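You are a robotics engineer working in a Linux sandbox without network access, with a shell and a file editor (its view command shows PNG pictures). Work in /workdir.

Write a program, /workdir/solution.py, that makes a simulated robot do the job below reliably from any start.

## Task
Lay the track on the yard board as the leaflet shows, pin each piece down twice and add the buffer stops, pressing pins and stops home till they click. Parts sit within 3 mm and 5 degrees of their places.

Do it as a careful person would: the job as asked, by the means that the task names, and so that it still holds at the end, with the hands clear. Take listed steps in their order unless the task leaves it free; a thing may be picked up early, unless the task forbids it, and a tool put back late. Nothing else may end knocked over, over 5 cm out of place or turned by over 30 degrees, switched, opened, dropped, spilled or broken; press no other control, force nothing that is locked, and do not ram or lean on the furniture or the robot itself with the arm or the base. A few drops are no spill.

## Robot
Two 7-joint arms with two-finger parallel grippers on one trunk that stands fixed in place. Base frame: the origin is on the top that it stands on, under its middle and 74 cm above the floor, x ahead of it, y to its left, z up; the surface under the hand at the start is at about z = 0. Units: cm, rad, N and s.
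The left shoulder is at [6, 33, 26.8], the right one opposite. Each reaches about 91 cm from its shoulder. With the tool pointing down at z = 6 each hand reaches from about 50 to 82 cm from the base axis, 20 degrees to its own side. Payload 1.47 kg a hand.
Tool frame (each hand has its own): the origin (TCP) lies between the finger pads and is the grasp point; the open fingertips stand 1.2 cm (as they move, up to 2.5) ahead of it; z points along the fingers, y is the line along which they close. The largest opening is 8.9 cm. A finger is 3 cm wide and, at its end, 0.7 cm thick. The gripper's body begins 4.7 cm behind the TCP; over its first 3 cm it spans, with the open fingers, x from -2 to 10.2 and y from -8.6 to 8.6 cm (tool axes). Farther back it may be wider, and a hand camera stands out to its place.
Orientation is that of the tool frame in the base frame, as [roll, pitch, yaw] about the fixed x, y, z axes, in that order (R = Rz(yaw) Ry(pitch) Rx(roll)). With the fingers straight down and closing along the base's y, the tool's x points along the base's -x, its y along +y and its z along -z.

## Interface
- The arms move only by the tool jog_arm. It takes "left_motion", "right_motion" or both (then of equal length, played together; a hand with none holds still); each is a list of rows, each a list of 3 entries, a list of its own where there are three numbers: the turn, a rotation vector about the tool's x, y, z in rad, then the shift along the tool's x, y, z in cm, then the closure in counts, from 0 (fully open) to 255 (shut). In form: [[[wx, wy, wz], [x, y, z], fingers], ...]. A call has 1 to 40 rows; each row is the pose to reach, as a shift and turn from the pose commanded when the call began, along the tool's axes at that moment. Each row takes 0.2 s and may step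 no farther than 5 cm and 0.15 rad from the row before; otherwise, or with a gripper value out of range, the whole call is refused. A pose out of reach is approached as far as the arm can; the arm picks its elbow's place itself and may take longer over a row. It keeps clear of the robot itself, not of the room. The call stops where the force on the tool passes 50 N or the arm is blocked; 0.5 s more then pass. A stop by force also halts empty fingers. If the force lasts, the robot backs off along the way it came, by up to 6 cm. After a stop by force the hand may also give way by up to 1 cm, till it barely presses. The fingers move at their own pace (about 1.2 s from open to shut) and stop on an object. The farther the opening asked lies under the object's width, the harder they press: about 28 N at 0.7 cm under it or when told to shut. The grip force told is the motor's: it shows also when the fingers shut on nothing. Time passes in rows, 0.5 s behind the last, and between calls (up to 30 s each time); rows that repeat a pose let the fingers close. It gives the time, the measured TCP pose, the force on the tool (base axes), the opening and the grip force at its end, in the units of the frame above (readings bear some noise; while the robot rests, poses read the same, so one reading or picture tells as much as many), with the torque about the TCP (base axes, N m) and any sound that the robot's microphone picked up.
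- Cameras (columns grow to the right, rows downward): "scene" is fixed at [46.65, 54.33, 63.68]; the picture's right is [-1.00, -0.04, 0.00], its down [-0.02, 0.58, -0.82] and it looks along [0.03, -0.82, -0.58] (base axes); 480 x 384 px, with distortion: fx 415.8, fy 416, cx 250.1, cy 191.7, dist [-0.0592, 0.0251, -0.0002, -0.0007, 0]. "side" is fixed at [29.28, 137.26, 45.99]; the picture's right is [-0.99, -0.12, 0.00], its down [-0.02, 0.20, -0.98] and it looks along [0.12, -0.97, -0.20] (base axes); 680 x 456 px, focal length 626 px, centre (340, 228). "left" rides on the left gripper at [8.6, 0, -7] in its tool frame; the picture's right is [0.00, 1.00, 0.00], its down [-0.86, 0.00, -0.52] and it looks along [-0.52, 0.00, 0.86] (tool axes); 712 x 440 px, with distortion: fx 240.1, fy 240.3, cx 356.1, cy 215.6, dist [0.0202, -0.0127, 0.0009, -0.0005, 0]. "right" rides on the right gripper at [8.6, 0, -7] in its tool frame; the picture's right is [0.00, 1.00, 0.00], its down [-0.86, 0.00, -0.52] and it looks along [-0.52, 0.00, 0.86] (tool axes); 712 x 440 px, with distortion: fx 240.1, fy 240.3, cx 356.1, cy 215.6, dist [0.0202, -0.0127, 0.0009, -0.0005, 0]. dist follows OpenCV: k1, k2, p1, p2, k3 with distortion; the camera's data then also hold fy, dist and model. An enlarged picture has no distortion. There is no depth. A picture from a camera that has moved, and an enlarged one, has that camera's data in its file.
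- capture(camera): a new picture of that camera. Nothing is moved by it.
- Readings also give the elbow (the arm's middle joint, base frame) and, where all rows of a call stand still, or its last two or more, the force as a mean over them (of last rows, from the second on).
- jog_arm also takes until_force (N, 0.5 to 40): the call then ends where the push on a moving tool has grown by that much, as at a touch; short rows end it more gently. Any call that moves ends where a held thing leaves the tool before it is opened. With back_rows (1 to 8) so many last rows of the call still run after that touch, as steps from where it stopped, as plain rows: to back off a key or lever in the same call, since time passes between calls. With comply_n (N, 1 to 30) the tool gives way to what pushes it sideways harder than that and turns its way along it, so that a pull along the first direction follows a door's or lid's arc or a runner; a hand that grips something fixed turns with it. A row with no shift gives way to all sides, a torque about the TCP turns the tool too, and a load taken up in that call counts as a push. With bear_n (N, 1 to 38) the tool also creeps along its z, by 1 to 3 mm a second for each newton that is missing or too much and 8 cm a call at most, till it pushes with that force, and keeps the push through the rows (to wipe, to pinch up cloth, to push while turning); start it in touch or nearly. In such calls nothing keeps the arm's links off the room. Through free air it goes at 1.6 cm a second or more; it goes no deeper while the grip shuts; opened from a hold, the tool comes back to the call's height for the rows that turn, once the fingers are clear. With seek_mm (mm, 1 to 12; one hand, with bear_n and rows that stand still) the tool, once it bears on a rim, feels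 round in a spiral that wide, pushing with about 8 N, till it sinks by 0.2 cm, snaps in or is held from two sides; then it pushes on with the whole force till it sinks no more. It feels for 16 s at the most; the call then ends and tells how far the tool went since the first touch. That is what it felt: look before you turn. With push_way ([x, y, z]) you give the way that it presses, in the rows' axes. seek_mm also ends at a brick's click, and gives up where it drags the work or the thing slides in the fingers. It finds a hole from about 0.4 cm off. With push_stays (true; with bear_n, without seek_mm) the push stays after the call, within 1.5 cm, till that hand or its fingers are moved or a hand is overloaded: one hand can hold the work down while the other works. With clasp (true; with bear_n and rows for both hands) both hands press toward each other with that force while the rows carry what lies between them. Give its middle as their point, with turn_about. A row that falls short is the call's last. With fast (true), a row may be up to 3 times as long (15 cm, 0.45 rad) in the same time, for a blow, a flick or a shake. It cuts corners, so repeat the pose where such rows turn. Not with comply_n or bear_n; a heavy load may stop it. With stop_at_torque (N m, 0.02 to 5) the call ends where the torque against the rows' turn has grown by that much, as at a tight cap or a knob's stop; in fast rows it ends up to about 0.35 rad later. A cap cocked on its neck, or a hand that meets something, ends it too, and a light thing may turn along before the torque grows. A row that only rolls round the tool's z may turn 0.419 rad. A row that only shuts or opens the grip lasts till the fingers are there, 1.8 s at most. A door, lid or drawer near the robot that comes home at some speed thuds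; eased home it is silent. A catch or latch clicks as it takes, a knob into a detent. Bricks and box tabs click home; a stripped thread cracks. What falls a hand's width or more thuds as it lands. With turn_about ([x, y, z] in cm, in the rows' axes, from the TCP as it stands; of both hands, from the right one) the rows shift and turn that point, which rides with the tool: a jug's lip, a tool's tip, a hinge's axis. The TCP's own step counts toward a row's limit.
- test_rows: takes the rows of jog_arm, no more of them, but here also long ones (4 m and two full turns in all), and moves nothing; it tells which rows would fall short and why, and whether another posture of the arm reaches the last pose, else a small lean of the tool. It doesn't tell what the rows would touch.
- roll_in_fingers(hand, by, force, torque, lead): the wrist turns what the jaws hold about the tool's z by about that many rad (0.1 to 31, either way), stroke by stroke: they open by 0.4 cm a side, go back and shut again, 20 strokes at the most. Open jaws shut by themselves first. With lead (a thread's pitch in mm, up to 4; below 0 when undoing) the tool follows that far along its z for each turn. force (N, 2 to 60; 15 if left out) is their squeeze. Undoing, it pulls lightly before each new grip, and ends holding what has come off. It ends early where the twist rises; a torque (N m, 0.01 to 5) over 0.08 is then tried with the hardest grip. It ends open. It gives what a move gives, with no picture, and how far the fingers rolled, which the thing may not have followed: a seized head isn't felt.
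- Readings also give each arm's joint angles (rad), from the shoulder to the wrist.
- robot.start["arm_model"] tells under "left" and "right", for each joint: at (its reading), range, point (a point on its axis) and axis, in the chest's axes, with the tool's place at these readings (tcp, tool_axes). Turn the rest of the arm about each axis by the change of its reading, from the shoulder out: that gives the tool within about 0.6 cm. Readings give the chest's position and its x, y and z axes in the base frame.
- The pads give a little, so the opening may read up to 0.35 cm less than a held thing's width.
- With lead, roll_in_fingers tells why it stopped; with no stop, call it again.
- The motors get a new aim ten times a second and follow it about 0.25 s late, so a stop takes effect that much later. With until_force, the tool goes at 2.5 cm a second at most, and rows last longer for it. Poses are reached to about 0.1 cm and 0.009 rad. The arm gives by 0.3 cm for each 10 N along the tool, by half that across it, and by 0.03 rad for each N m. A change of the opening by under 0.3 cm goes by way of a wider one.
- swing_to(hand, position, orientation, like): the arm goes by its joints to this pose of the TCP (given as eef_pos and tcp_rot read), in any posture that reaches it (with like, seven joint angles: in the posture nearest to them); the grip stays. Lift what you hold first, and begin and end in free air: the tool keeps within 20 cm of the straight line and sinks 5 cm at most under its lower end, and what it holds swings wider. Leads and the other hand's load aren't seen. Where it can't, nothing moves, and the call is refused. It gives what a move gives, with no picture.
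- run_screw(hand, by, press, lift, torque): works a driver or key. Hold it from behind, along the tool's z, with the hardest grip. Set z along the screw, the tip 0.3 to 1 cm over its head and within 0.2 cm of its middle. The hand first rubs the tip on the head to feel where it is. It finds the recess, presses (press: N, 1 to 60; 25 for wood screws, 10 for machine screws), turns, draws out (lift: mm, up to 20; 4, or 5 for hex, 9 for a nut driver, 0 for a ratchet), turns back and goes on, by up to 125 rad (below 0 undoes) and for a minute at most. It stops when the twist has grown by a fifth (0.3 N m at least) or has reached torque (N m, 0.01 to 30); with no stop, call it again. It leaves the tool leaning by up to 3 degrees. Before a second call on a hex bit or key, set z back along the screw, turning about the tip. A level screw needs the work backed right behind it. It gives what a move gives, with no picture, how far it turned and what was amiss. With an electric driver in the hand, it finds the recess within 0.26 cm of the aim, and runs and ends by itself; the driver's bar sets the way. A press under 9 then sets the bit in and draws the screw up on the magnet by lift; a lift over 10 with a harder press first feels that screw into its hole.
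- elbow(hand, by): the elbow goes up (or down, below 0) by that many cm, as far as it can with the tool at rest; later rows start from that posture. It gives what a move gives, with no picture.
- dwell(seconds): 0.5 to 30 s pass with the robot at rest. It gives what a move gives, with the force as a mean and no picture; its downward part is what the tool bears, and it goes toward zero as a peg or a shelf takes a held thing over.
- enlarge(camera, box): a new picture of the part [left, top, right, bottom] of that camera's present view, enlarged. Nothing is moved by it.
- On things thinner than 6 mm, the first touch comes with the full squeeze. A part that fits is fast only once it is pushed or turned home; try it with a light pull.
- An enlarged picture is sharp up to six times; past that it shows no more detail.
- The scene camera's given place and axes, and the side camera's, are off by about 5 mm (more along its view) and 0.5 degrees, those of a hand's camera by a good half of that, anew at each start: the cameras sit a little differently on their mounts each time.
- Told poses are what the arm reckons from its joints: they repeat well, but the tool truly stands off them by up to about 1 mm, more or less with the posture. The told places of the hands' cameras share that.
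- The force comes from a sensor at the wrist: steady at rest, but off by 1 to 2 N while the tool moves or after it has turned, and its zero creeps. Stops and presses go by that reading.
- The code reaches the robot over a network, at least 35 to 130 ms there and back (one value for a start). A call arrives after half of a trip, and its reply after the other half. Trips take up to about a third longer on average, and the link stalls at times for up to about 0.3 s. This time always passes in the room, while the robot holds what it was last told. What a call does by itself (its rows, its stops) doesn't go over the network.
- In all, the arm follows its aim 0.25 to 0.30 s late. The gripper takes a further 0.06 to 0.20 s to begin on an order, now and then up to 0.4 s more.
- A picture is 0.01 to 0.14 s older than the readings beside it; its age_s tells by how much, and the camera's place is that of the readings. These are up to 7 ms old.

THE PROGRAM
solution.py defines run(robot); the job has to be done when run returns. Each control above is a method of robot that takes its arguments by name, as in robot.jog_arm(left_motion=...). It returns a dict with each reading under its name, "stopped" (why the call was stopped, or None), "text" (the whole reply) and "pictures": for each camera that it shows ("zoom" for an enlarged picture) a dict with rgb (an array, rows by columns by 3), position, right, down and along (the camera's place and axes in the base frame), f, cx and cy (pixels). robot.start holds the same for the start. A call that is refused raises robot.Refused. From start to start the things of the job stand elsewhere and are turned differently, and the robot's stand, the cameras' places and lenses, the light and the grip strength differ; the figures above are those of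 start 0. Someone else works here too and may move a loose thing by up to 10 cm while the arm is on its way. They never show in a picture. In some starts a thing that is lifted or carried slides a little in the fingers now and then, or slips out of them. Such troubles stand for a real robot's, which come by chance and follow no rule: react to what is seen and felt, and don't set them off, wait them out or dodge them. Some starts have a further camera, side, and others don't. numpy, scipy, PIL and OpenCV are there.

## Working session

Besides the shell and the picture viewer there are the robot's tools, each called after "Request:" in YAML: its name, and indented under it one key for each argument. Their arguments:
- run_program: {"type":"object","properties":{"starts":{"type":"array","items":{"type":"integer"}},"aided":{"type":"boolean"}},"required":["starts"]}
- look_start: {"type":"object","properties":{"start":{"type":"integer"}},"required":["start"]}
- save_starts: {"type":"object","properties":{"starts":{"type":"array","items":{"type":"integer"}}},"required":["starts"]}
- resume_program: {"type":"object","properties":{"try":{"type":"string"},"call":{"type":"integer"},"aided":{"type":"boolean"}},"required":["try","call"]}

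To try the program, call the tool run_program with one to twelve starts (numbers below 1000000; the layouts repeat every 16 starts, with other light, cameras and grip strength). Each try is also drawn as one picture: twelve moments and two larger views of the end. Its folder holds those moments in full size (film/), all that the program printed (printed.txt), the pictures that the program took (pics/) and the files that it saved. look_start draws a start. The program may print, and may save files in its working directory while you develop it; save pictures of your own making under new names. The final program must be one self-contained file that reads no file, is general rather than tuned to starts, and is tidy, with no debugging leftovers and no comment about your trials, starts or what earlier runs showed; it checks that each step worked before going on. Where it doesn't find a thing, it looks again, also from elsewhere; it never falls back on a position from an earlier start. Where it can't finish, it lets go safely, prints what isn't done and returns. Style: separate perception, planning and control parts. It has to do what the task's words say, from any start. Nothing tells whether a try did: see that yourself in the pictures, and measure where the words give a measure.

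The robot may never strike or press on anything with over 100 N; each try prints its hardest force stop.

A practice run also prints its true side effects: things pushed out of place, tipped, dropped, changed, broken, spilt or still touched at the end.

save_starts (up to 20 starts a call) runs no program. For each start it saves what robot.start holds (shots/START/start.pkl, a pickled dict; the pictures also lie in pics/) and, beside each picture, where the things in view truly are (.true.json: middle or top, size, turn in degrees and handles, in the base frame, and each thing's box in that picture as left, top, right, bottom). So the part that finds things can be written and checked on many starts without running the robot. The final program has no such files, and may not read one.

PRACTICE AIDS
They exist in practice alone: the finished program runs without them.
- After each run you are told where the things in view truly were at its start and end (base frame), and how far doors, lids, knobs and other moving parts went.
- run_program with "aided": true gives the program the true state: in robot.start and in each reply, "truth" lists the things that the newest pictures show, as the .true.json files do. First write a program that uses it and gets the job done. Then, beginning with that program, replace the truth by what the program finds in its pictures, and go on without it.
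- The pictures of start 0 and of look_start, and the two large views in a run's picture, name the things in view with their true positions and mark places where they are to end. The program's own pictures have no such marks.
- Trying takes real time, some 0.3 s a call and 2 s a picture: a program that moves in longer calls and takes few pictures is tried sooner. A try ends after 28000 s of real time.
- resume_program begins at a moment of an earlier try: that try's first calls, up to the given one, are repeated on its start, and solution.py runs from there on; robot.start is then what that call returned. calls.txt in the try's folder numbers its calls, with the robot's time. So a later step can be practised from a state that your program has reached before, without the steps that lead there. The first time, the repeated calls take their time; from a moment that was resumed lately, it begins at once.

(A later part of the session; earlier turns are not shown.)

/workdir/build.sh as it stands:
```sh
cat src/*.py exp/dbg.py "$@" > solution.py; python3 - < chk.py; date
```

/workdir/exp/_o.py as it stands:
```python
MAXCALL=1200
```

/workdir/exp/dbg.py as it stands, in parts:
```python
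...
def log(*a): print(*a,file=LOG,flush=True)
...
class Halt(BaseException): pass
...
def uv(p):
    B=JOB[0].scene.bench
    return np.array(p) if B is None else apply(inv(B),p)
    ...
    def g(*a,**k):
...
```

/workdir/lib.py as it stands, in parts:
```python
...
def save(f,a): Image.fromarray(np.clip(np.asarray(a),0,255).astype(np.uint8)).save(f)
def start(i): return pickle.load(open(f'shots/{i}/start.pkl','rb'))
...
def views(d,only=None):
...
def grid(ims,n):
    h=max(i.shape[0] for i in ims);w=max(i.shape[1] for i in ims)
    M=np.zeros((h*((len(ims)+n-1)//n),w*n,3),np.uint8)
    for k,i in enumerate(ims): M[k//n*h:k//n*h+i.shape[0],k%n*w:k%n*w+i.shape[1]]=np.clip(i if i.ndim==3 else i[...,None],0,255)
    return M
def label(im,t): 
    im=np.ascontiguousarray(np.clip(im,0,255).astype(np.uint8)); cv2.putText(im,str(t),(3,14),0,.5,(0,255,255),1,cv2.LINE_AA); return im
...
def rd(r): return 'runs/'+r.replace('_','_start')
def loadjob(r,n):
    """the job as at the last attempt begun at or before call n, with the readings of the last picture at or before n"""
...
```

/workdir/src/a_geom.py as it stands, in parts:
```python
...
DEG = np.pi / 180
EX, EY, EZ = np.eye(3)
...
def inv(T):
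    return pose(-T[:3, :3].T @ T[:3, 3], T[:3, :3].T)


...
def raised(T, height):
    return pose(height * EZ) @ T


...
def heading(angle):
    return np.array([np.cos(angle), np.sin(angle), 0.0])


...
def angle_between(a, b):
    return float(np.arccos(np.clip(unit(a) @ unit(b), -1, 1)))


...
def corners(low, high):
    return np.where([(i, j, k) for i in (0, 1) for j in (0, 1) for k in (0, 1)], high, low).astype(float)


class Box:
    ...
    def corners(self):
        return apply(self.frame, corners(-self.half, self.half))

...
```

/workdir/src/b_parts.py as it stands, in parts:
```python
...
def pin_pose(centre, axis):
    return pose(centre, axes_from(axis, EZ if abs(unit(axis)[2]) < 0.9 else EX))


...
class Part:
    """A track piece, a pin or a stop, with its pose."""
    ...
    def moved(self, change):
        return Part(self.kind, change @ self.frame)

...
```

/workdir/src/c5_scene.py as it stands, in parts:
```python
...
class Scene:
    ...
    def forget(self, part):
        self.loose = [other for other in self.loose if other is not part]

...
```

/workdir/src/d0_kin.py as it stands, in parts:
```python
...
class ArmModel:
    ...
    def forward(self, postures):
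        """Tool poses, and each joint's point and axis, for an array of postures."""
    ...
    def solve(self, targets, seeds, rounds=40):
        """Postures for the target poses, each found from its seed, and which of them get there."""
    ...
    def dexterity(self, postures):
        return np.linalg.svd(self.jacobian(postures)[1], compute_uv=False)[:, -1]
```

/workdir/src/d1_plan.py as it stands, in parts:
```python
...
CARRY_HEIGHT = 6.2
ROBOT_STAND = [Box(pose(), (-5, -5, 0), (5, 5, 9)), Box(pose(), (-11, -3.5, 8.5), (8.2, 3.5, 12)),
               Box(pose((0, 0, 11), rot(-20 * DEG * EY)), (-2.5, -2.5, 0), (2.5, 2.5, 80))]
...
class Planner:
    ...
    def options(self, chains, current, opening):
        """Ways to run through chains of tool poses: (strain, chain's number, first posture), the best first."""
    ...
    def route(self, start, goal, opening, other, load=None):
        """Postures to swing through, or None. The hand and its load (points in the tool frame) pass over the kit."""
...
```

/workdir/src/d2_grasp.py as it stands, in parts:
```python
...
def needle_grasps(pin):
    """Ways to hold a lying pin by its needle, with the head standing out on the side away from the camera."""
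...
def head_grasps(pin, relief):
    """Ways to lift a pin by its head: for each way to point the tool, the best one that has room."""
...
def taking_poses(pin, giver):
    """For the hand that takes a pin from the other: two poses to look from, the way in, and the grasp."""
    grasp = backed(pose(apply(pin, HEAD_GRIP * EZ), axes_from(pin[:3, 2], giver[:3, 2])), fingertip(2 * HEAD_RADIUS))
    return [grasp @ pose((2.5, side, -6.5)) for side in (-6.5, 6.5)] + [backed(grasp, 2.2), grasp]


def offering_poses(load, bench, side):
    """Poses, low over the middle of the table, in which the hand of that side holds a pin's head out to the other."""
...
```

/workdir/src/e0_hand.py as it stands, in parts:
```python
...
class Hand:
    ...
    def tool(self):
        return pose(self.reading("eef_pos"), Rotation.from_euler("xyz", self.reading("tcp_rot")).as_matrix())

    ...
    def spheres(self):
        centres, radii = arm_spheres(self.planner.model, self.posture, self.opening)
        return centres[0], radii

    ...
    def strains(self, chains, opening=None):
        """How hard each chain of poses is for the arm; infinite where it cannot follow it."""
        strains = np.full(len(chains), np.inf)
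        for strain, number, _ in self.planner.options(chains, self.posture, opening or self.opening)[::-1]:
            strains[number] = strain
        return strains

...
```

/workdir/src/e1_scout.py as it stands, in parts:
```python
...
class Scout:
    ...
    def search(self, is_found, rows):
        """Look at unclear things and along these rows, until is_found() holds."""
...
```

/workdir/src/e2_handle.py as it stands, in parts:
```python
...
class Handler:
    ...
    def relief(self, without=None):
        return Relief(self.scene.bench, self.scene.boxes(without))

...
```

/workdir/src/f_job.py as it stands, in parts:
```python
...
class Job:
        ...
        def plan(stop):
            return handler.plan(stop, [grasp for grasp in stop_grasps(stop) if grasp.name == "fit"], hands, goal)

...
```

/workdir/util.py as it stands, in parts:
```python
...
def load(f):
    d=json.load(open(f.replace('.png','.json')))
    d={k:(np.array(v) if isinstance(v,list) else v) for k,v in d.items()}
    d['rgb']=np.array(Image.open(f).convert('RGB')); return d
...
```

View /workdir/v/a.png

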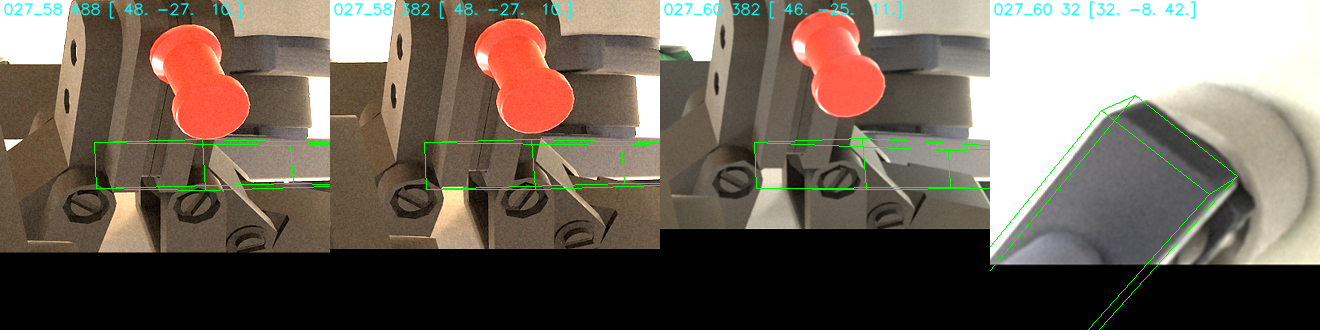

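```bash
cd /workdir && sed -i 's/Box(pose(), (-11, -3.5, 8.5), (8.2, 3.5, 12))/Box(pose(), (-11, -2.6, 9), (7.3, 2.6, 11))/' src/d1_plan.py && python3 - <<'E'
from lib import *
J=loadjob('027_52',359); H=J.handler
J.scene.forget(J.near(45.9,1.8))
for yaw in (-83,-40,0,45,100,160):
    p=Part('pin',pin_pose(J.xy(45.9,1.8,.6),J.scene.bench[:3,:3]@heading(yaw*DEG)))
    w=H.plan(p,head_grasps(p,H.relief(p)),[J.left,J.right]); print(w.hand.side,round(w.cost,1),len(w.grasps),[round(angle_between(g.tool[:3,2],-EZ)/DEG) for g in w.grasps[:3]])
E
sh build.sh exp/_o.py
```

```text
left 6.5 7 [20, 35, 40]
right 5.8 6 [20, 40, 20]
left 7.2 8 [40, 55, 40]
right 4.1 2 [20, 40]
left 6.5 8 [20, 35, 40]
right 6.1 4 [20, 40, 40]
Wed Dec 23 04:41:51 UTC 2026
```

Request:
run_program:
  starts: [48,52,53,58,60,62]
  aided: true

```text
start 48: the program ran to its end; ended at 1123 s after 723 calls; force stops 0; side effects: none; picture: runs/030_start48/film.png
truly, at the start (base frame, cm): yard board middle [47.4, -41.7, 1.6], turned 135.0 degrees; ballasted track point middle [51.8, -20.9, 1.8], turned 135.0 degrees; ballasted straight track middle [83.7, -49.0, 1.8], turned 134.0 degrees; ballasted straight track middle [70.1, -35.2, 1.8], turned 134.0 degrees; ballasted curved track middle [65.1, -40.1, 1.8], turned 134.0 degrees; ballasted straight track middle [78.7, -53.9, 1.8], turned 134.0 degrees; push pin middle [17.7, -7.6, 0.6], turned -118.0 degrees; push pin middle [27.0, -3.3, 0.6], turned -128.0 degrees; push pin middle [41.4, -3.1, 1.2], turned 147.0 degrees; push pin middle [28.8, 7.6, 0.6], turned 78.0 degrees; push pin middle [42.8, 1.2, 0.6], turned -20.0 degrees; push pin middle [60.0, -15.0, 0.6], turned -55.0 degrees; push pin middle [30.7,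 -13.1, 0.6], turned 147.0 degrees; push pin middle [45.7, -26.2, 1.6], turned 5.0 degrees; push pin middle [54.6, -31.5, 1.2], turned -177.0 degrees; push pin middle [45.8, -9.1, 1.2], turned 0.0 degrees
truly, at the end (base frame, cm): yard board middle [47.2, -41.8, 1.6], turned 135.0 degrees; ballasted track point middle [61.0, -52.8, 2.6], turned 136.0 degrees; ballasted straight track middle [33.7, -33.1, 2.6], turned -45.0 degrees; ballasted straight track middle [50.4, -40.1, 2.6], turned 135.0 degrees; ballasted curved track middle [46.6, -44.0, 2.6], turned 147.0 degrees; ballasted straight track middle [38.4, -28.4, 2.6], turned -45.0 degrees; push pin middle [66.5, -56.0, 3.1], turned 43.0 degrees; push pin middle [51.7, -47.3, 3.1], turned 77.0 degrees; push pin middle [58.1, -47.7, 3.1], turned 75.0 degrees; push pin middle [54.6, -44.3, 3.1], turned 71.0 degrees; push pin middle [46.2, -36.0, 3.1], turned 73.0 degrees; push pin middle [37.9, -37.2, 3.1], turned -15.0 degrees; push pin middle [42.6, -32.5, 3.1], turned 16.0 degrees; push pin middle [29.5, -28.9, 3.1], turned 106.0 degrees; push pin middle [41.5, -40.7, 3.1], turned 53.0 degrees; push pin middle [34.2, -24.2, 3.1], turned 13.0 degrees
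Done.
723 calls 0 troubles

start 52: the program ran to its end; ended at 1469 s after 929 calls; force stops 0; side effects: none; picture: runs/030_start52/film.png
truly, at the start (base frame, cm): yard board middle [43.9, -31.1, 1.6], turned 135.0 degrees; ballasted track point middle [48.2, -10.3, 1.8], turned 135.0 degrees; ballasted straight track middle [81.4, -36.9, 1.8], turned 137.0 degrees; ballasted straight track middle [67.4, -23.5, 1.8], turned 137.0 degrees; ballasted curved track middle [62.5, -28.6, 1.8], turned 137.0 degrees; ballasted straight track middle [76.6, -41.9, 1.8], turned 137.0 degrees; push pin middle [56.5, -11.0, 1.3], turned 87.0 degrees; push pin middle [59.8, -7.8, 0.6], turned -53.0 degrees; push pin middle [10.7, 0.6, 0.6], turned -37.0 degrees; push pin middle [35.3, 16.1, 0.6], turned 115.0 degrees; push pin middle [17.0, 12.4, 0.6], turned 33.0 degrees; push pin middle [48.9, -2.3, 1.2], turned 31.0 degrees; push pin middle [61.7, -11.2, 0.6], turned -31.0 degrees; push pin middle [45.4, 4.7, 1.6], turned 171.0 degrees; push pin middle [26.3, 10.0, 0.6], turned -145.0 degrees; push pin middle [37.2, 13.3, 0.6], turned 9.0 degrees
truly, at the end (base frame, cm): yard board middle [43.3, -31.4, 1.6], turned 136.0 degrees; ballasted track point middle [57.3, -42.3, 2.6], turned 136.0 degrees; ballasted straight track middle [29.7, -22.9, 2.6], turned -44.0 degrees; ballasted straight track middle [46.4, -29.7, 2.6], turned 137.0 degrees; ballasted curved track middle [42.8, -33.7, 2.6], turned 147.0 degrees; ballasted straight track middle [34.4, -18.2, 2.6], turned 136.0 degrees; push pin middle [25.5, -18.9, 3.2], turned -24.0 degrees; push pin middle [62.8, -45.4, 3.1], turned 73.0 degrees; push pin middle [37.7, -30.4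, 3.1], turned 18.0 degrees; push pin middle [34.0, -27.0, 3.1], turned -18.0 degrees; push pin middle [50.7, -33.8, 3.1], turned 73.0 degrees; push pin middle [54.3, -37.2, 3.1], turned 87.0 degrees; push pin middle [38.6, -22.2, 3.1], turned 16.0 degrees; push pin middle [42.2, -25.6, 3.1], turned -37.0 degrees; push pin middle [47.9, -36.9, 3.1], turned 15.0 degrees; push pin middle [30.1, -14.1, 3.1], turned -168.0 degrees
Done.
928 calls 9 troubles

start 53: the program ran to its end; ended at 1298 s after 804 calls; force stops 2, the hardest at 50 N; side effects: none; picture: runs/030_start53/film.png
truly, at the start (base frame, cm): yard board middle [47.4, -41.7, 1.6], turned 135.0 degrees; ballasted track point middle [51.8, -20.9, 1.8], turned 135.0 degrees; ballasted straight track middle [85.3, -47.9, 1.8], turned 132.0 degrees; ballasted straight track middle [72.3, -33.5, 1.8], turned 132.0 degrees; ballasted curved track middle [67.1, -38.2, 1.8], turned 132.0 degrees; ballasted straight track middle [80.1, -52.6, 1.8], turned 132.0 degrees; push pin middle [44.5, -25.5, 0.6], turned 59.0 degrees; push pin middle [32.7, 3.7, 0.6], turned -16.0 degrees; push pin middle [42.8, 1.7, 0.6], turned 16.0 degrees; push pin middle [50.8, -27.8, 1.2], turned -161.0 degrees; push pin middle [27.5, -13.6, 0.6], turned 144.0 degrees; push pin middle [52.9, -7.2, 0.6], turned -120.0 degrees; push pin middle [36.9, -3.3, 1.2], turned 45.0 degrees; push pin middle [41.1, -20.0, 0.7], turned -46.0 degrees; push pin middle [37.1, -13.4, 2.5], turned 153.0 degrees; push pin middle [20.3, -9.5, 0.6], turned 104.0 degrees
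truly, at the end (base frame, cm): yard board middle [47.3, -41.8, 1.6], turned 135.0 degrees; ballasted track point middle [61.1, -52.9, 2.6], turned 135.0 degrees; ballasted straight track middle [33.8, -33.1, 2.6], turned -45.0 degrees; ballasted straight track middle [50.5, -40.1, 2.6], turned 135.0 degrees; ballasted curved track middle [46.7, -44.0, 2.6], turned 147.0 degrees; ballasted straight track middle [38.6, -28.4, 2.6], turned -45.0 degrees; push pin middle [51.7, -47.3, 3.1], turned -101.0 degrees; push pin middle [42.8, -32.5, 3.1], turned 15.0 degrees; push pin middle [46.3, -35.9, 3.1], turned 73.0 degrees; push pin middle [34.4, -24.1, 3.1], turned 50.0 degrees; push pin middle [58.1, -47.7, 3.1], turned 76.0 degrees; push pin middle [66.5, -56.1, 3.1], turned 82.0 degrees; push pin middle [41.6, -40.6, 3.1], turned 14.0 degrees; push pin middle [38.0, -37.2, 3.1], turned 20.0 degrees; push pin middle [21.5, 1.9, 3.9], turned -82.0 degrees; push pin middle [54.6, -44.3, 3.1], turned 46.0 degrees
Giving up: the pin does not go into its place
Not done: 1 x pin, 2 x stop
804 calls 14 troubles

start 58: the program ran to its end; ended at 1253 s after 761 calls; force stops 1, the hardest at 50 N; side effects: none; picture: runs/030_start58/film.png
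truly, at the start (base frame, cm): yard board middle [36.8, -31.1, 1.6], turned 135.0 degrees; ballasted track point middle [41.2, -10.3, 1.8], turned 135.0 degrees; ballasted straight track middle [75.5, -37.3, 1.8], turned 135.0 degrees; ballasted straight track middle [61.9, -23.5, 1.8], turned 135.0 degrees; ballasted curved track middle [56.9, -28.4, 1.8], turned 135.0 degrees; ballasted straight track middle [70.5, -42.2, 1.8], turned 135.0 degrees; push pin middle [33.7, 10.6, 0.6], turned 46.0 degrees; push pin middle [16.1, -5.1, 0.6], turned -26.0 degrees; push pin middle [27.8, 11.4, 1.3], turned -161.0 degrees; push pin middle [13.0, -0.7, 0.6], turned 156.0 degrees; push pin middle [40.0, 2.2, 0.6], turned 114.0 degrees; push pin middle [53.0, -9.8, 0.6], turned 79.0 degrees; push pin middle [36.1, 9.8, 0.6], turned -119.0 degrees; push pin middle [49.0, -4.4, 0.6], turned 78.0 degrees; push pin middle [34.3, -13.0, 1.2], turned 129.0 degrees; push pin middle [17.6, 7.0, 1.2], turned 141.0 degrees
truly, at the end (base frame, cm): yard board middle [36.5, -31.1, 1.6], turned 135.0 degrees; ballasted track point middle [50.3, -42.1, 2.6], turned 135.0 degrees; ballasted straight track middle [23.1, -22.3, 2.6], turned -45.0 degrees; ballasted straight track middle [39.7, -29.5, 2.6], turned 135.0 degrees; ballasted curved track middle [35.9, -33.3, 2.6], turned 147.0 degrees; ballasted straight track middle [27.8, -17.7, 2.6], turned 135.0 degrees; push pin middle [43.9, -33.6, 3.1], turned -128.0 degrees; push pin middle [55.8, -45.4, 3.1], turned 74.0 degrees; push pin middle [27.3, -26.5, 3.1], turned -20.0 degrees; push pin middle [32.0, -21.8, 3.1], turned 10.0 degrees; push pin middle [30.9, -30.0, 3.1], turned -69.0 degrees; push pin middle [41.0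, -36.6, 3.1], turned 19.0 degrees; push pin middle [47.4, -37.0, 3.1], turned 106.0 degrees; push pin middle [35.5, -25.3, 3.1], turned 12.0 degrees; push pin middle [18.9, -18.2, 3.1], turned 5.0 degrees; push pin middle [23.6, -13.5, 3.1], turned 82.0 degrees
Done.
761 calls 1 troubles

start 60: the program ran to its end; ended at 1826 s after 1131 calls; force stops 4, the hardest at 50 N; side effects: none; picture: runs/030_start60/film.png
truly, at the start (base frame, cm): yard board middle [47.4, -41.7, 1.6], turned 135.0 degrees; ballasted track point middle [51.8, -20.9, 1.8], turned 135.0 degrees; ballasted straight track middle [85.4, -48.5, 1.8], turned 131.0 degrees; ballasted straight track middle [72.7, -33.8, 1.8], turned 131.0 degrees; ballasted curved track middle [67.4, -38.4, 1.8], turned 131.0 degrees; ballasted straight track middle [80.2, -53.1, 1.8], turned 131.0 degrees; push pin middle [47.6, -2.1, 0.6], turned 67.0 degrees; push pin middle [45.7, 0.1, 0.6], turned -64.0 degrees; push pin middle [49.5, -28.1, 1.2], turned 53.0 degrees; push pin middle [30.2, -4.3, 2.5], turned 18.0 degrees; push pin middle [21.1, -4.6, 0.6], turned -48.0 degrees; push pin middle [24.7, 6.1, 0.6], turned -10.0 degrees; push pin middle [48.3, -24.7, 1.2], turned -31.0 degrees; push pin middle [36.6, -13.9, 2.5], turned -117.0 degrees; push pin middle [39.1, -0.5, 1.5], turned 135.0 degrees; push pin middle [39.9, -3.4, 1.2], turned -11.0 degrees
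truly, at the end (base frame, cm): yard board middle [47.2, -41.8, 1.6], turned 135.0 degrees; ballasted track point middle [61.0, -52.8, 2.6], turned 135.0 degrees; ballasted straight track middle [33.7, -33.0, 2.6], turned -45.0 degrees; ballasted straight track middle [50.3, -40.1, 2.6], turned 135.0 degrees; ballasted curved track middle [46.5, -44.0, 2.6], turned 147.0 degrees; ballasted straight track middle [38.4, -28.4, 2.6], turned -45.0 degrees; push pin middle [41.5, -40.6, 3.1], turned -17.0 degrees; push pin middle [54.5, -44.3, 3.1], turned 74.0 degrees; push pin middle [34.2, -24.1, 3.1], turned 46.0 degrees; push pin middle [29.5, -28.9, 3.1], turned -165.0 degrees; push pin middle [66.4, -56.1, 3.1], turned 79.0 degrees; push pin middle [58.0, -47.7, 3.1], turned 46.0 degrees; push pin middle [46.1, -35.9, 3.1], turned 69.0 degrees; push pin middle [37.9, -37.2, 3.1], turned 163.0 degrees; push pin middle [42.6, -32.5, 3.1], turned 108.0 degrees; push pin middle [51.6, -47.3, 3.1], turned 42.0 degrees
Done.
1130 calls 11 troubles

start 62: the program ran to its end; ended at 1136 s after 742 calls; force stops 0; side effects: none; picture: runs/030_start62/film.png
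truly, at the start (base frame, cm): yard board middle [47.4, -41.7, 1.6], turned 135.0 degrees; ballasted track point middle [51.8, -20.9, 1.8], turned 135.0 degrees; ballasted straight track middle [85.2, -48.0, 1.8], turned 138.0 degrees; ballasted straight track middle [70.7, -35.1, 1.8], turned 138.0 degrees; ballasted curved track middle [66.1, -40.3, 1.8], turned 138.0 degrees; ballasted straight track middle [80.6, -53.2, 1.8], turned 138.0 degrees; push pin middle [29.2, -11.9, 0.6], turned -3.0 degrees; push pin middle [52.3, -32.7, 0.6], turned 38.0 degrees; push pin middle [20.1, -7.6, 0.6], turned 139.0 degrees; push pin middle [41.3, -17.9, 1.2], turned 88.0 degrees; push pin middle [53.8, -8.6, 0.6], turned 10.0 degrees; push pin middle [46.5, -3.7, 0.6], turned -53.0 degrees; push pin middle [41.9, -23.5, 0.6], turned -96.0 degrees; push pin middle [46.7, -23.1, 1.2], turned 155.0 degrees; push pin middle [51.0, -5.3, 0.6], turned 30.0 degrees; push pin middle [59.3, -16.3, 1.6], turned 132.0 degrees
truly, at the end (base frame, cm): yard board middle [47.2, -41.7, 1.6], turned 135.0 degrees; ballasted track point middle [61.0, -52.8, 2.6], turned 135.0 degrees; ballasted straight track middle [33.8, -32.9, 2.6], turned -45.0 degrees; ballasted straight track middle [50.4, -40.0, 2.6], turned 135.0 degrees; ballasted curved track middle [46.6, -44.0, 2.6], turned 147.0 degrees; ballasted straight track middle [38.5, -28.2, 2.6], turned -45.0 degrees; push pin middle [42.7, -32.4, 3.1], turned 52.0 degrees; push pin middle [51.7, -47.3, 3.1], turned 77.0 degrees; push pin middle [66.5, -56.0, 3.1], turned 37.0 degrees; push pin middle [41.6, -40.6, 3.1], turned 14.0 degrees; push pin middle [46.2, -35.9, 3.1], turned 75.0 degrees; push pin middle [29.6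, -28.8, 3.1], turned 16.0 degrees; push pin middle [38.0, -37.1, 3.1], turned 112.0 degrees; push pin middle [58.1, -47.7, 3.1], turned 76.0 degrees; push pin middle [54.6, -44.2, 3.1], turned 46.0 degrees; push pin middle [34.4, -24.0, 3.1], turned 9.0 degrees
Done.
742 calls 0 troubles
```

```bash
cd /workdir; for s in 52 53 58 60; do echo == $s; grep -E '^!!' runs/030_start$s/log.txt | cut -c4-110 | tr '\n' ';'; echo; done; W=190 ./lg 030_53 625 672 | grep -v -E "pic |^> (find|observe|attempt)" | sed 's/stopped in row/ST/; s/the force on the tool changed.*//' | head -70
```

```text
== 52
284 find_held_pin the pin does not sit well in the fingers;416 pick the left hand lost the pin;435 pick the left hand missed the pin;484 pick the fingers do not get down round the pin;503 pick the left hand missed the pin;535 pick the fingers do not get down round the pin;548 inspect the pin is not where it was;722 find_held_pin the pin does not sit well in the fingers;831 attempt the stop has slid in the fingers;
== 53
380 pick the pin has been moved;625 tug the right hand did not get there: stopped in row 1 (left hand): the force on the tool passed its li;645 tug the right hand did not get there: stopped in row 1 (left hand): the force on the tool passed its li;682 tug the right hand missed the pin;731 put_down the left hand lost the pin;747 pull_from_cork the left hand does not find the tray;774 clear_round no hand can get at the pin;778 clear_round no hand can get at the pin;782 clear_round no hand can get at the pin;786 clear_round no hand can get at the pin;791 clear_round no hand can get at the pin;795 clear_round no hand can get at the pin;799 clear_round no hand can get at the pin;803 clear_round no hand can get at the pin;
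== 58
76 hand_over the left arm's swing ended early: stopped (left hand): the force on the tool passed its limit ;
== 60
224 set_piece the right hand lost the curve;345 pick the left hand lost the pin;395 pick the left hand lost the pin;616 tug the pin does not come out of the cork;716 tug the right hand did not get there: stopped in row 1 (left hand): the force on the tool passed its li;723 clear_round no hand can get at the pin;761 tug the right hand did not get there: stopped in row 1 (left hand): the force on the tool passed its li;781 tug the right hand did not get there: stopped in row 1 (left hand): the force on the tool passed its li;826 tug the right hand did not get there: stopped in row 1 (left hand): the force on the tool passed its li;877 tug the right hand missed the pin;929 find_held_pin the pin does not sit well in the fingers;
# 625 jog r t1006 [ 27.09 -12.     5.44] F [ 0.4 -0.2  0.5] w 2.3  ST 1 (left hand): the force on the tool passed its limit at 50 N (the readings are from after the stop); the co
!! 625 tug the right hand did not get there: ST 1 (left hand): the force on the tool passed its limit at 50 N (the readings are from after the stop); the commanded pose is now th
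# 626 jog l t1008 [ 16.33 -22.78  12.19] F [-0.5  0.1  0.1] w 0.0   
> recover  None
# 627 jog r t1010 [ 27.07 -12.02   8.73] F [-0.1 -0.1  0. ] w 2.3   
STEP 14 call 627
> inspect  pin(27.21,-12.59,3.41|0,-90) right
# 628 swi l t1013 [ 60.77 -47.65  19.93] F [1.2 0.5 0.5] w 0.0   
# 629 swi r t1014 [33.9  -7.52 13.86] F [-0.1  0.  -0.1] w 2.3   
# 631 jog r t1016 [ 33.94 -18.01  13.84] F [0.5 0.4 0. ] w 2.3   
PAIR 630 632 x [37.11, -13.48, 3.41] 5 cpu0.2 pin(26.66,-12.03,3.57|0,-90) doubts tray 
> pull_from_cork  pin(26.66,-12.03,3.57|0,-90)
# 633 jog l t1018 [ 60.76 -47.65  19.92] F [1.2 0.5 0.4] w 0.0   
# 634 jog r t1019 [ 33.9  -17.97  13.88] F [-0.1  0.3  0.1] w 2.59   
# 635 swi r t1021 [ 26.63 -12.07   8.72] F [-0.5 -0.2  0.5] w 2.59   
# 636 swi l t1024 [ 18.25 -20.57  10.32] F [0.5 0.  0.3] w 0.0   
# 637 jog l t1026 [ 17.04 -15.18   6.06] F [ 0.2 -0.4  0.1] w 0.0   
# 638 jog l t1029 [ 17.02 -15.25   3.98] F [0.2 0.  1. ] w 0.0 uf ST 13 (left hand): 
# 639 jog l t1030 [ 17.05 -15.26   3.96] F [-1.1  1.6 12.4] w 0.0   
# 640 jog r t1032 [ 26.66 -12.07   7.32] F [ 0.2 -0.1  0.4] w 2.59 uf  
# 642 jog r t1035 [ 26.64 -12.07   5.11] F [-0.2  0.3 -0.3] w 2.59 uf  
> tug  right pin(26.66,-12.03,3.57|0,-90) 
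# 643 jog r t1037 [ 26.67 -12.06   5.11] F [-1.2  0.6 -0.2] w 1.19   
# 644 jog r t1039 [ 26.51 -11.9    6.08] F [  3.7  -2.7 -16. ] w 1.15   
# 645 jog r t1041 [ 26.44 -12.05   6.04] F [ 0.  -0.4 -0.1] w 2.3  ST 1 (left hand): the force on the tool passed its limit at 50 N (the readings are from after the stop); the co
!! 645 tug the right hand did not get there: ST 1 (left hand): the force on the tool passed its limit at 50 N (the readings are from after the stop); the commanded pose is now th
# 646 jog l t1043 [ 18.08 -20.51  11.18] F [0.2 0.5 0.2] w 0.0   
> recover  None
# 647 jog r t1044 [ 26.5  -11.93   8.6 ] F [-0.1 -0.3 -0.4] w 2.3   
STEP 14 call 647
> inspect  pin(26.66,-12.03,3.57|0,-90) right
# 648 swi l t1047 [ 60.8  -47.65  19.96] F [ 1.1  1.3 -0.1] w 0.0   
# 649 swi r t1048 [ 34.96 -13.24  14.11] F [ 0.4  0.  -0.4] w 2.3   
# 651 jog r t1050 [ 27.6  -20.57  14.05] F [0.5 0.2 0. ] w 2.3   
PAIR 650 652 x [37.11, -14.27, 3.57] 5 cpu0.2 pin(26.50,-11.87,3.67|0,-90) doubts tray 
> pull_from_cork  pin(26.50,-11.87,3.67|0,-90)
# 653 jog l t1052 [ 60.76 -47.65  19.99] F [1.5 0.8 0. ] w 0.0   
# 654 jog r t1053 [ 27.6  -20.57  14.03] F [ 0.6  0.4 -0.1] w 2.59   
# 655 swi r t1055 [ 26.43 -11.88   8.66] F [ 0.2  0.1 -0.5] w 2.59   
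# 656 swi l t1058 [ 16.88 -22.86  11.39] F [0.3 0.2 0.1] w 0.0   
# 657 jog l t1060 [ 16.75 -18.22   6.19] F [0.  0.4 0.1] w 0.0   
# 658 jog l t1063 [ 16.76 -18.25   4.12] F [ 0.3 -0.4  0.4] w 0.0 uf ST 13 (left hand): 
# 659 jog l t1065 [ 16.82 -18.27   4.1 ] F [-1.3  1.  12.5] w 0.0   
# 660 jog r t1066 [ 26.44 -11.87   7.36] F [-0.3  0.   0.2] w 2.59 uf  
# 661 jog r t1067 [ 26.43 -11.89   7.4 ] F [ 0.1 -0.3  0.1] w 2.59   
# 662 jog r t1068 [ 26.52 -11.85   7.41] F [ 0.2 -0.2  0.1] w 2.59   
# 664 jog r t1071 [ 26.52 -11.88   5.08] F [-0.6  0.1  0. ] w 2.59 uf  
> tug  right pin(26.50,-11.87,3.67|0,-90) 
# 665 jog r t1073 [ 26.49 -11.95   5.08] F [ 2.4  1.4 -0.1] w 1.19   
# 666 jog r t1075 [ 26.4  -11.63   6.05] F [  7.1  -2.6 -14. ] w 1.15   
# 667 jog r t1077 [ 26.38 -11.64   6.06] F [ 0.  -0.3  0.3] w 2.38   
# 668 jog r t1079 [ 26.59 -11.87   5.13] F [ 0.   0.2 -0.1] w 2.38 uf  
# 669 jog r t1080 [ 26.68 -11.91   5.09] F [-2.2  3.7  0. ] w 1.19   
# 670 jog r t1083 [ 26.5  -11.83   6.22] F [  2.6  -1.2 -13.7] w 1.15   
# 671 jog r t1085 [ 26.51 -11.83   6.21] F [ 0.1  0.  -0.2] w 2.38   
# 672 jog r t1086 [ 26.53 -11.9    5.03] F [-0.3 -0.2  0.1] w 2.38 uf  
```

```bash
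cd /workdir && W=150 ./lg 030_53 673 775 | grep -v -E "pic |^> (find|observe|attempt)|swi|STEP|recover" | sed 's/stopped in row/ST/; s/the force on the tool changed.*//; s/  */ /g; s/ jog//; s/ t[0-9]* / /' | cut -c1-140 | head -80
```

```text
# 673 r [ 26.59 -11.88 5.01] F [-2. 1.5 -0.1] w 1.19 
# 674 r [ 26.41 -11.7 6.14] F [ 4.5 -2.1 -14. ] w 1.15 
# 675 r [ 26.38 -11.68 6.15] F [-0.3 -0.1 -0.1] w 2.38 
# 676 r [ 26.56 -11.85 5. ] F [-0.5 0.3 -0.1] w 2.38 uf 
# 677 r [ 26.56 -11.88 4.99] F [-0.5 0.5 0.1] w 1.19 
# 678 r [ 26.44 -11.8 6.34] F [ 3.7 -1.3 -10.1] w 1.15 
# 679 r [ 26.42 -11.79 6.37] F [-0.2 0.3 -0.1] w 2.38 
# 680 r [ 26.56 -11.87 5.11] F [-0.2 -0.2 0.2] w 2.38 uf 
# 681 r [ 26.56 -11.86 5.09] F [0.3 0.2 0.2] w 0.0 
# 682 r [ 26.56 -11.86 5.1 ] F [0.1 0.4 0. ] w 2.59 
!! 682 tug the right hand missed the pin
# 683 l [ 17.02 -22.99 11.46] F [-0.3 -0.4 0. ] w 0.0 
# 684 r [ 26.55 -11.9 8.65] F [ 0.4 0. -0.2] w 2.59 
> inspect pin(26.50,-11.87,3.67|0,-90) right
# 688 r [ 33.15 -17.25 14.14] F [ 0.6 0.2 -0.2] w 2.59 
PAIR 687 689 x [37.11, -14.49, 3.67] 5 cpu0.1 pin(25.04,-10.03,3.67|95,79) doubts tray 
> move_aside pin(25.04,-10.03,3.67|95,79)
> pick Way(2.2 pin(25.04,-10.03,3.67|95,79) right [('move', np.float64(2.6), np.float64(1.8))])
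# 691 r [ 25.11 -11.41 9.29] F [ 0.1 -0.4 -0.3] w 2.59 uf 
# 693 r [ 25.13 -11.42 5.95] F [ 0. -0.1 0.3] w 2.59 uf 
# 694 r [ 25.13 -11.41 5.95] F [-0.2 -0.4 0.4] w 1.19 
# 695 r [ 25.12 -11.38 9.47] F [ 0.1 -0.3 -1.3] w 1.19 
> put_down right
# 698 r [ 45.48 -14.84 6.75] F [ 0.3 0. -1.5] w 1.19 uf ST 8 (right hand): 
# 699 r [ 45.49 -14.84 6.75] F [-0.1 0.2 0.3] w 2.45 
# 700 r [ 45.5 -14.83 9.11] F [0.1 0. 0. ] w 2.45 
> inspect pin(47.10,-15.28,4.67|165,0) left
# 704 l [ 42.08 -21.92 15.07] F [0.6 0.5 0.1] w 0.0 
PAIR 703 705 x [24.9, 2.45, 4.67] 5 cpu0.3 pin(46.34,-15.17,3.80|81,82) doubts tray 
> move_aside pin(46.34,-15.17,3.80|81,82)
> pick Way(2.1 pin(46.34,-15.17,3.80|81,82) right [('move', np.float64(2.6), np.float64(1.6))])
# 708 r [ 46.1 -16.48 9.39] F [-0.1 0.1 -0.2] w 2.56 uf 
# 710 r [ 46.07 -16.49 6.07] F [-0.3 0.1 0.1] w 2.56 uf 
# 711 r [ 46.07 -16.49 6.08] F [0. 0.1 0.5] w 1.15 
# 712 r [ 46.14 -16.52 9.39] F [ 0.1 -0.4 -1.6] w 1.15 
> put_down right
# 715 r [ 45.52 -15.09 6.26] F [-0.4 0.3 -1.7] w 1.15 uf ST 9 (right hand): 
# 716 r [ 45.52 -15.11 6.28] F [ 0.2 0.2 -0.1] w 2.38 
# 717 r [ 45.43 -15.13 9.1 ] F [-0.1 0. -0.4] w 2.38 
> inspect pin(47.15,-14.66,4.22|-165,0) left
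# 721 l [ 42.14 -21.36 14.66] F [ 0.2 0.1 -0.1] w 0.0 
PAIR 720 722 x [24.43, 2.04, 4.22] 5 cpu0.2 pin(46.48,-14.86,3.99|0,90) doubts tray 
> move_aside pin(46.48,-14.86,3.99|0,90)
> pick Way(3.5 pin(46.48,-14.86,3.99|0,90) left [('move', np.float64(2.6), np.float64(3.1))])
# 724 l [ 44.57 -14.93 9.72] F [ 0. -0.5 -0.2] w 2.59 uf 
# 725 l [ 44.53 -14.83 9.73] F [ 0.1 -0.4 -0.2] w 2.59 
# 727 l [ 44.47 -14.83 5.92] F [0.1 0.1 0.3] w 2.59 uf 
# 728 l [ 44.49 -14.83 5.91] F [-0.1 0.5 0.4] w 1.15 
# 729 l [ 44.53 -14.85 9.08] F [ 0. 0.1 -2.3] w 1.15 
> put_down left
# 731 l [ 45.69 -15.22 11.48] F [-1.6 -0.4 -0.5] w 2.66 
!! 731 put_down the left hand lost the pin
# 735 r [55.54 -8.3 21.82] F [ 2.5 0.6 -0.3] w 2.38 
PAIR 734 736 x [24.37, 2.52, 1.0] 15 cpu2.4 pin(49.13,-12.70,4.63|93,-81) stop(47.63,-8.18,2.00|58,0) doubts tray 
> inspect pin(49.13,-12.70,4.63|93,-81) right
# 739 r [ 57.72 -11.8 15.15] F [ 2.5 0.7 -0.3] w 2.38 
PAIR 738 740 x [21.64, 2.05, 4.63] 5 cpu0.8 stop(47.59,-8.14,2.00|58,0) pin(49.09,-12.67,4.71|95,-81) doubts tray 
> pull_from_cork pin(49.09,-12.67,4.71|95,-81)
# 741 l [ 60.79 -47.6 19.99] F [-0.4 -0.4 0.1] w 0.0 
# 742 r [ 57.69 -11.78 15.16] F [ 3.1 0.5 -0.4] w 2.59 
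# 745 l [ 38.32 -11.97 6.16] F [-2.4 -1.4 -0.4] w 0.0 
# 746 l [ 38.38 -11.99 5.56] F [-0.5 0.5 0.3] w 0.0 uf ST 5 (left hand): 
# 747 l [ 35.64 -15.83 11.41] F [-0.3 0.4 -0.1] w 0.0 
!! 747 pull_from_cork the left hand does not find the tray
# 751 r [57.28 -5.97 21.8 ] F [ 2.5 0.5 -0.4] w 2.59 
PAIR 750 752 x [21.65, 2.0, 1.0] 15 cpu2.3 pin(49.13,-12.74,4.62|96,-81) stop(47.62,-8.19,2.00|58,0) doubts tray 
> inspect pin(49.13,-12.74,4.62|96,-81) right
# 755 r [ 57.75 -11.82 15.14] F [ 2.6 0.5 -0.5] w 2.59 
PAIR 754 756 x [21.67, 2.07, 4.62] 5 cpu0.8 stop(47.58,-8.11,2.00|58,0) pin(49.08,-12.66,4.70|93,-81) doubts tray 
> pull_from_cork pin(49.08,-12.66,4.70|93,-81)
> clear_round pin(49.08,-12.66,4.70|93,-81) 8.00
> inspect stop(47.58,-8.11,2.00|58,0)
# 759 r [ 55.88 -10.59 12.51] F [ 3.1 0.9 -0.5] w 2.59 
PAIR 758 760 x [19.51, -2.29, 2.0] 5 cpu2.5 stop(47.60,-8.11,2.00|58,0) pin(49.10,-12.66,4.63|94,-80) doubts tray 
> move_aside stop(47.60,-8.11,2.00|58,0)
> pick Way(0.9 stop(47.60,-8.11,2.00|58,0) right [('fit', 4.6, 0.6)])
# 762 r [47.95 -7.6 5.63] F [-0.4 0.2 -0.2] w 4.61 uf 
# 764 r [47.95 -7.59 3.48] F [-0.1 0.4 0.5] w 4.57 uf 
# 765 r [47.94 -7.58 3.48] F [ 0. -0.1 0.8] w 3.2 
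# 766 r [47.99 -7.62 9.79] F [ 0.2 0. -0.4] w 3.2 
```

```bash
cd /workdir && python3 - <<'E'
from lib import *
V=views(rd('030_53'),set(range(684,775)))
print(list(V))
ks=list(V)
ims=[label(cv2.resize(V[k].rgb,(400,247)),k) for k in ks[1::2][:12]]
save('v/a.png',grid(ims,4))
E
```

```text
[687, 689, 692, 703, 705, 709, 720, 722, 726, 734, 736, 738, 740, 750, 752, 754, 756, 758, 760, 763, 772, 774]
```

View /workdir/v/a.png

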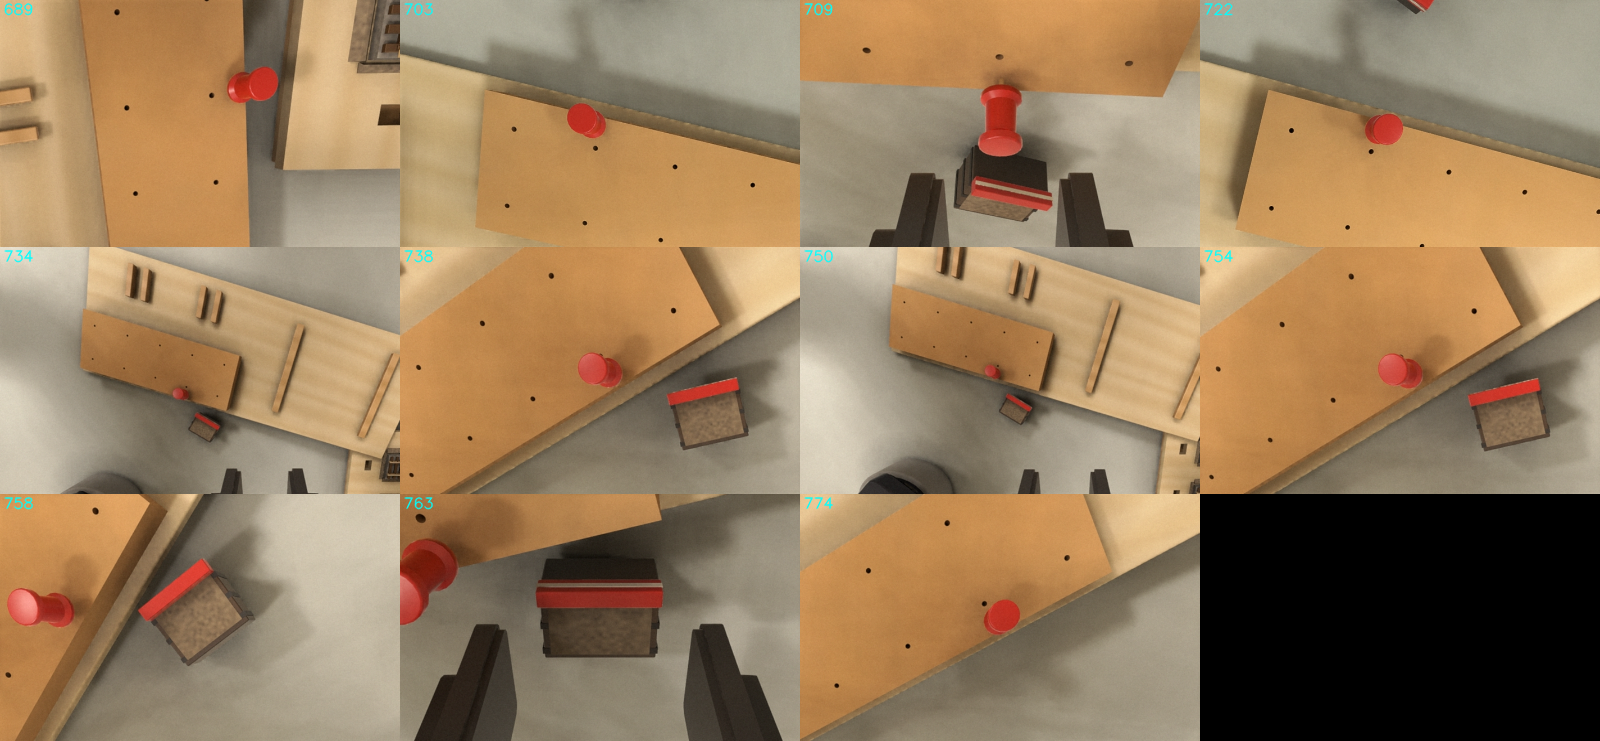

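```bash
cd /workdir && python3 - <<'E'
from lib import *
import re
for r,lo,hi in (('030_53',600,730),('030_60',560,930)):
    d=rd(r); ev=[]; last=None
    for f in sorted(glob.glob(d+'/v*.pkl')):
        n=int(f[-8:-4])
        if lo<=n<=hi:
            z=[tuple(t['centre']) for t in pickle.load(open(f,'rb'))['truth'] or [] if t['name']=='push pin' and t['centre'][2]>2.2 and t['centre'][0]+t['centre'][1]>17]
            if z and z!=last: ev.append((n,'\n %d %s'%(n,z)))
            last=z
    for l in open(d+'/log.txt'):
        m=re.match(r'# (\d+) jog (.) t\d+ \[(.*?)\] F \[(.*?)\]',l)
        if m and lo<=int(m[1])<=hi:
            F=np.array(m[4].split(),float)
            if abs(F[2])>4: ev.append((int(m[1]),'%s%.0f@%s'%(m[2],F[2],m[3].split()[2] if m[2]=='r' else ','.join(m[3].split()[:2]))))
    print(r,*[e[1] for e in sorted(ev)])
E
W=200 ./lg 030_58 72 80
```

```text
030_53 
 601 [(37.1, -13.4, 2.5)] l13@16.74,-18.26 
 613 [(37.1, -13.5, 2.5)] r-13@5.95 r-14@6.23 r-14@5.93 
 630 [(37.1, -14.2, 2.7)] l12@17.05,-15.26 
 641 [(37.1, -14.3, 2.7)] r-16@6.08 
 650 [(37.1, -14.4, 2.8)] l12@16.82,-18.27 
 663 [(37.2, -14.5, 2.8)] r-14@6.05 r-14@6.22 r-14@6.14 r-10@6.34 
 687 [(36.9, -16.7, 2.9)] 
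 703 [(25.5, 1.9, 2.9)] 
 720 [(25.1, 1.7, 3.0)]
030_60 
 563 [(30.1, -4.4, 2.4), (36.5, -14.0, 2.4)] l12@16.96,-15.55 
 575 [(29.9, -4.6, 2.4), (36.7, -13.8, 2.4)] r-15@5.88 r-15@5.97 r-10@6.31 r-16@6.04 r-15@6.1 r-16@6.04 r-17@6.03 r-16@6.02 r-16@5.91 r-11@6.18 
 621 [(29.8, -5.3, 2.5), (37.1, -14.1, 3.0)] 
 626 [(29.8, -5.3, 2.5), (37.1, -14.1, 2.9)] 
 632 [(29.8, -5.3, 2.5), (37.1, -14.0, 2.9)] 
 645 [(29.8, -5.3, 2.4), (37.2, -14.0, 2.9)] 
 657 [(41.6, -18.4, 8.1), (29.8, -5.3, 2.4), (37.2, -14.0, 2.9)] 
 668 [(29.8, -5.3, 2.4), (37.2, -14.0, 2.9)] l17@29.25,-17.41 
 692 [(29.8, -5.4, 2.4), (37.2, -14.0, 2.9)] r-11@6.09 r4@5.13 r-20@5.98 r-10@6.21 r-14@6.27 r-7@6.22 r-21@5.85 
 721 [(29.9, -5.4, 2.9), (37.3, -14.0, 2.5)] 
 725 [(29.9, -5.4, 2.9), (37.3, -14.1, 2.5)] l17@29.14,-15.41 
 737 [(29.9, -5.5, 2.9), (37.3, -14.1, 2.5)] r-20@5.63 r-20@5.65 r-19@5.67 r-19@5.69 r-19@5.66 r-22@5.82 
 766 [(29.6, -6.2, 3.3), (38.0, -13.9, 2.5)] l11@16.47,-17.85 
 777 [(29.6, -6.2, 3.2), (38.0, -14.0, 2.4)] r-16@6.01 
 787 [(29.4, -6.7, 2.6), (37.9, -14.3, 2.5)] l16@29.24,-15.39 
 798 [(29.5, -6.7, 2.6), (37.9, -14.3, 2.5)] r-19@5.99 r-20@6.02 r-20@5.65 r-14@6.25 r-22@5.81 r-23@5.8 r-23@5.88 
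 831 [(29.5, -6.7, 3.2), (37.9, -14.3, 2.4)] 
 833 [(29.4, -6.7, 3.2), (37.9, -14.3, 2.4)] l16@25.06,-17.52 
 842 [(29.5, -6.8, 3.2), (37.9, -14.4, 2.4)] r-18@5.98 r-17@5.84 r-10@7.14 r-11@7.1 r-10@7.05 r-10@7.14 r-10@7.08 r-11@7.1 
 882 [(37.7, -13.9, 2.5)] l12@16.66,-18.29 
 895 [(37.8, -13.7, 2.4)] 
 927 [(41.6, -18.1, 8.3)]
# 72 jog l t135 [33.54 -5.54  2.59] F [ 0.1 -0.4  0.2] w 1.57 uf  
# 73 jog l t136 [33.55 -5.54  2.58] F [ 0.  -0.4  0. ] w 0.11   
# 74 jog l t138 [33.63 -5.61  8.81] F [0.4 0.  0.4] w 0.11   
> hand_over  left right
# 75 swi l t140 [25.26 -6.57 10.56] F [-0.5 -0.1 -0.4] w 0.11   
# 76 swi l t142 [22.11 -7.72  5.06] F [0.1 1.3 0.8] w 0.11  stopped (left hand): the force on the tool passed its limit at 50 N (the readings are from after the stop); the commanded pose is now the me
!! 76 hand_over the left arm's swing ended early: stopped (left hand): the force on the tool passed its limit at 50 N (the readings are from after the stop); the commanded pose is now the measured one
> recover  None
# 77 jog l t144 [22.13 -7.61  9.08] F [-0.4 -0.4  0.2] w 0.11   
> put_down  left
# 78 swi l t146 [ 12.3  -18.41   8.77] F [-0.2 -0.3  0.1] w 0.11   
# 79 jog l t149 [ 12.39 -18.36   4.24] F [ 0.1 -0.2 -0.1] w 0.11 uf  
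# 80 jog l t152 [ 12.37 -18.36   3.16] F [ 0.5 -0.2  0.3] w 0.11 uf  
```

```bash
cd /workdir && python3 - <<'E'
from lib import *
J=loadjob('030_58',74); L=J.left; R=J.right; M=L.planner.model
print(L.posture)
ln=[l for l in open(rd('030_58')+'/log.txt') if l.startswith('> pick')][1]; print(ln)
import re
x,y,z,a=map(float,re.search(r'pin\((.*?),(.*?),(.*?)\|(.*?),',ln).groups())
p=Part('pin',pin_pose(J.xy(x,y,z),J.scene.bench[:3,:3]@heading(a*DEG))); g=needle_grasps(p)[0]
q,_=M.solve(raised(g.tool,6.2),[L.posture]); q=q[0]; print(q)
J.link.readings['left_joint angles']=q; J.link.readings['left_grip_width']=.11
L.load=p.moved(inv(g.tool))
offers,costs=offering_poses(L.load,J.scene.bench,'left')
costs=costs+R.strains([taking_poses(o@L.load.frame,o) for o in offers])
op=sorted(L.planner.options([[o] for o in offers],q,.11),key=lambda o:o[0]+costs[o[1]])
for s,n,goal in op[:2]:
    rt=L.planner.route(q,goal,.11,R.spheres(),L.load.corners())
    print(s,goal)
    for v in rt or []: print('  ',v,J.uv(M.forward(v)[0][0][:3,3]),M.dexterity(v))
E
grep -n "^# 76 " runs/030_start58/log.txt | cut -c200-900
```

```text
[ 1.117  0.087  0.159  2.574 -0.021  0.483  2.412]
> pick  Way(0.9 pin(32.74,-3.06,0.60|-71,0) left [('needle', 1.5, 0.0)])

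[ 1.112 -0.051  0.17   2.552  0.014  0.64   2.39 ]
1.3177952115994735 [ 0.181  0.57   1.078  2.479  0.742 -0.522  2.104]
   [0.266 0.089 0.908 2.561 0.614 0.219 1.973] [25.29  -6.486  8.55 ] [0.144]
   [ 0.181  0.57   1.078  2.479  0.742 -0.522  2.104] [16.977 -7.403  8.345] [0.229]
1.444932403477449 [ 0.123  0.659  1.175  2.448  0.867 -0.582  1.933]
   [0.119 0.001 1.044 2.542 0.77  0.325 1.83 ] [25.303 -6.49  10.547] [0.161]
   [ 0.123  0.659  1.175  2.448  0.867 -0.582  1.933] [16.984 -7.399  8.337] [0.222]
he measured one 
```

```bash
cd /workdir && cat > solution.py <<'E'
def run(robot):
    print(robot.start["left_joint angles"], robot.start["left_eef_pos"], robot.start["text"][:300])
E
```

```text
(no output)
```

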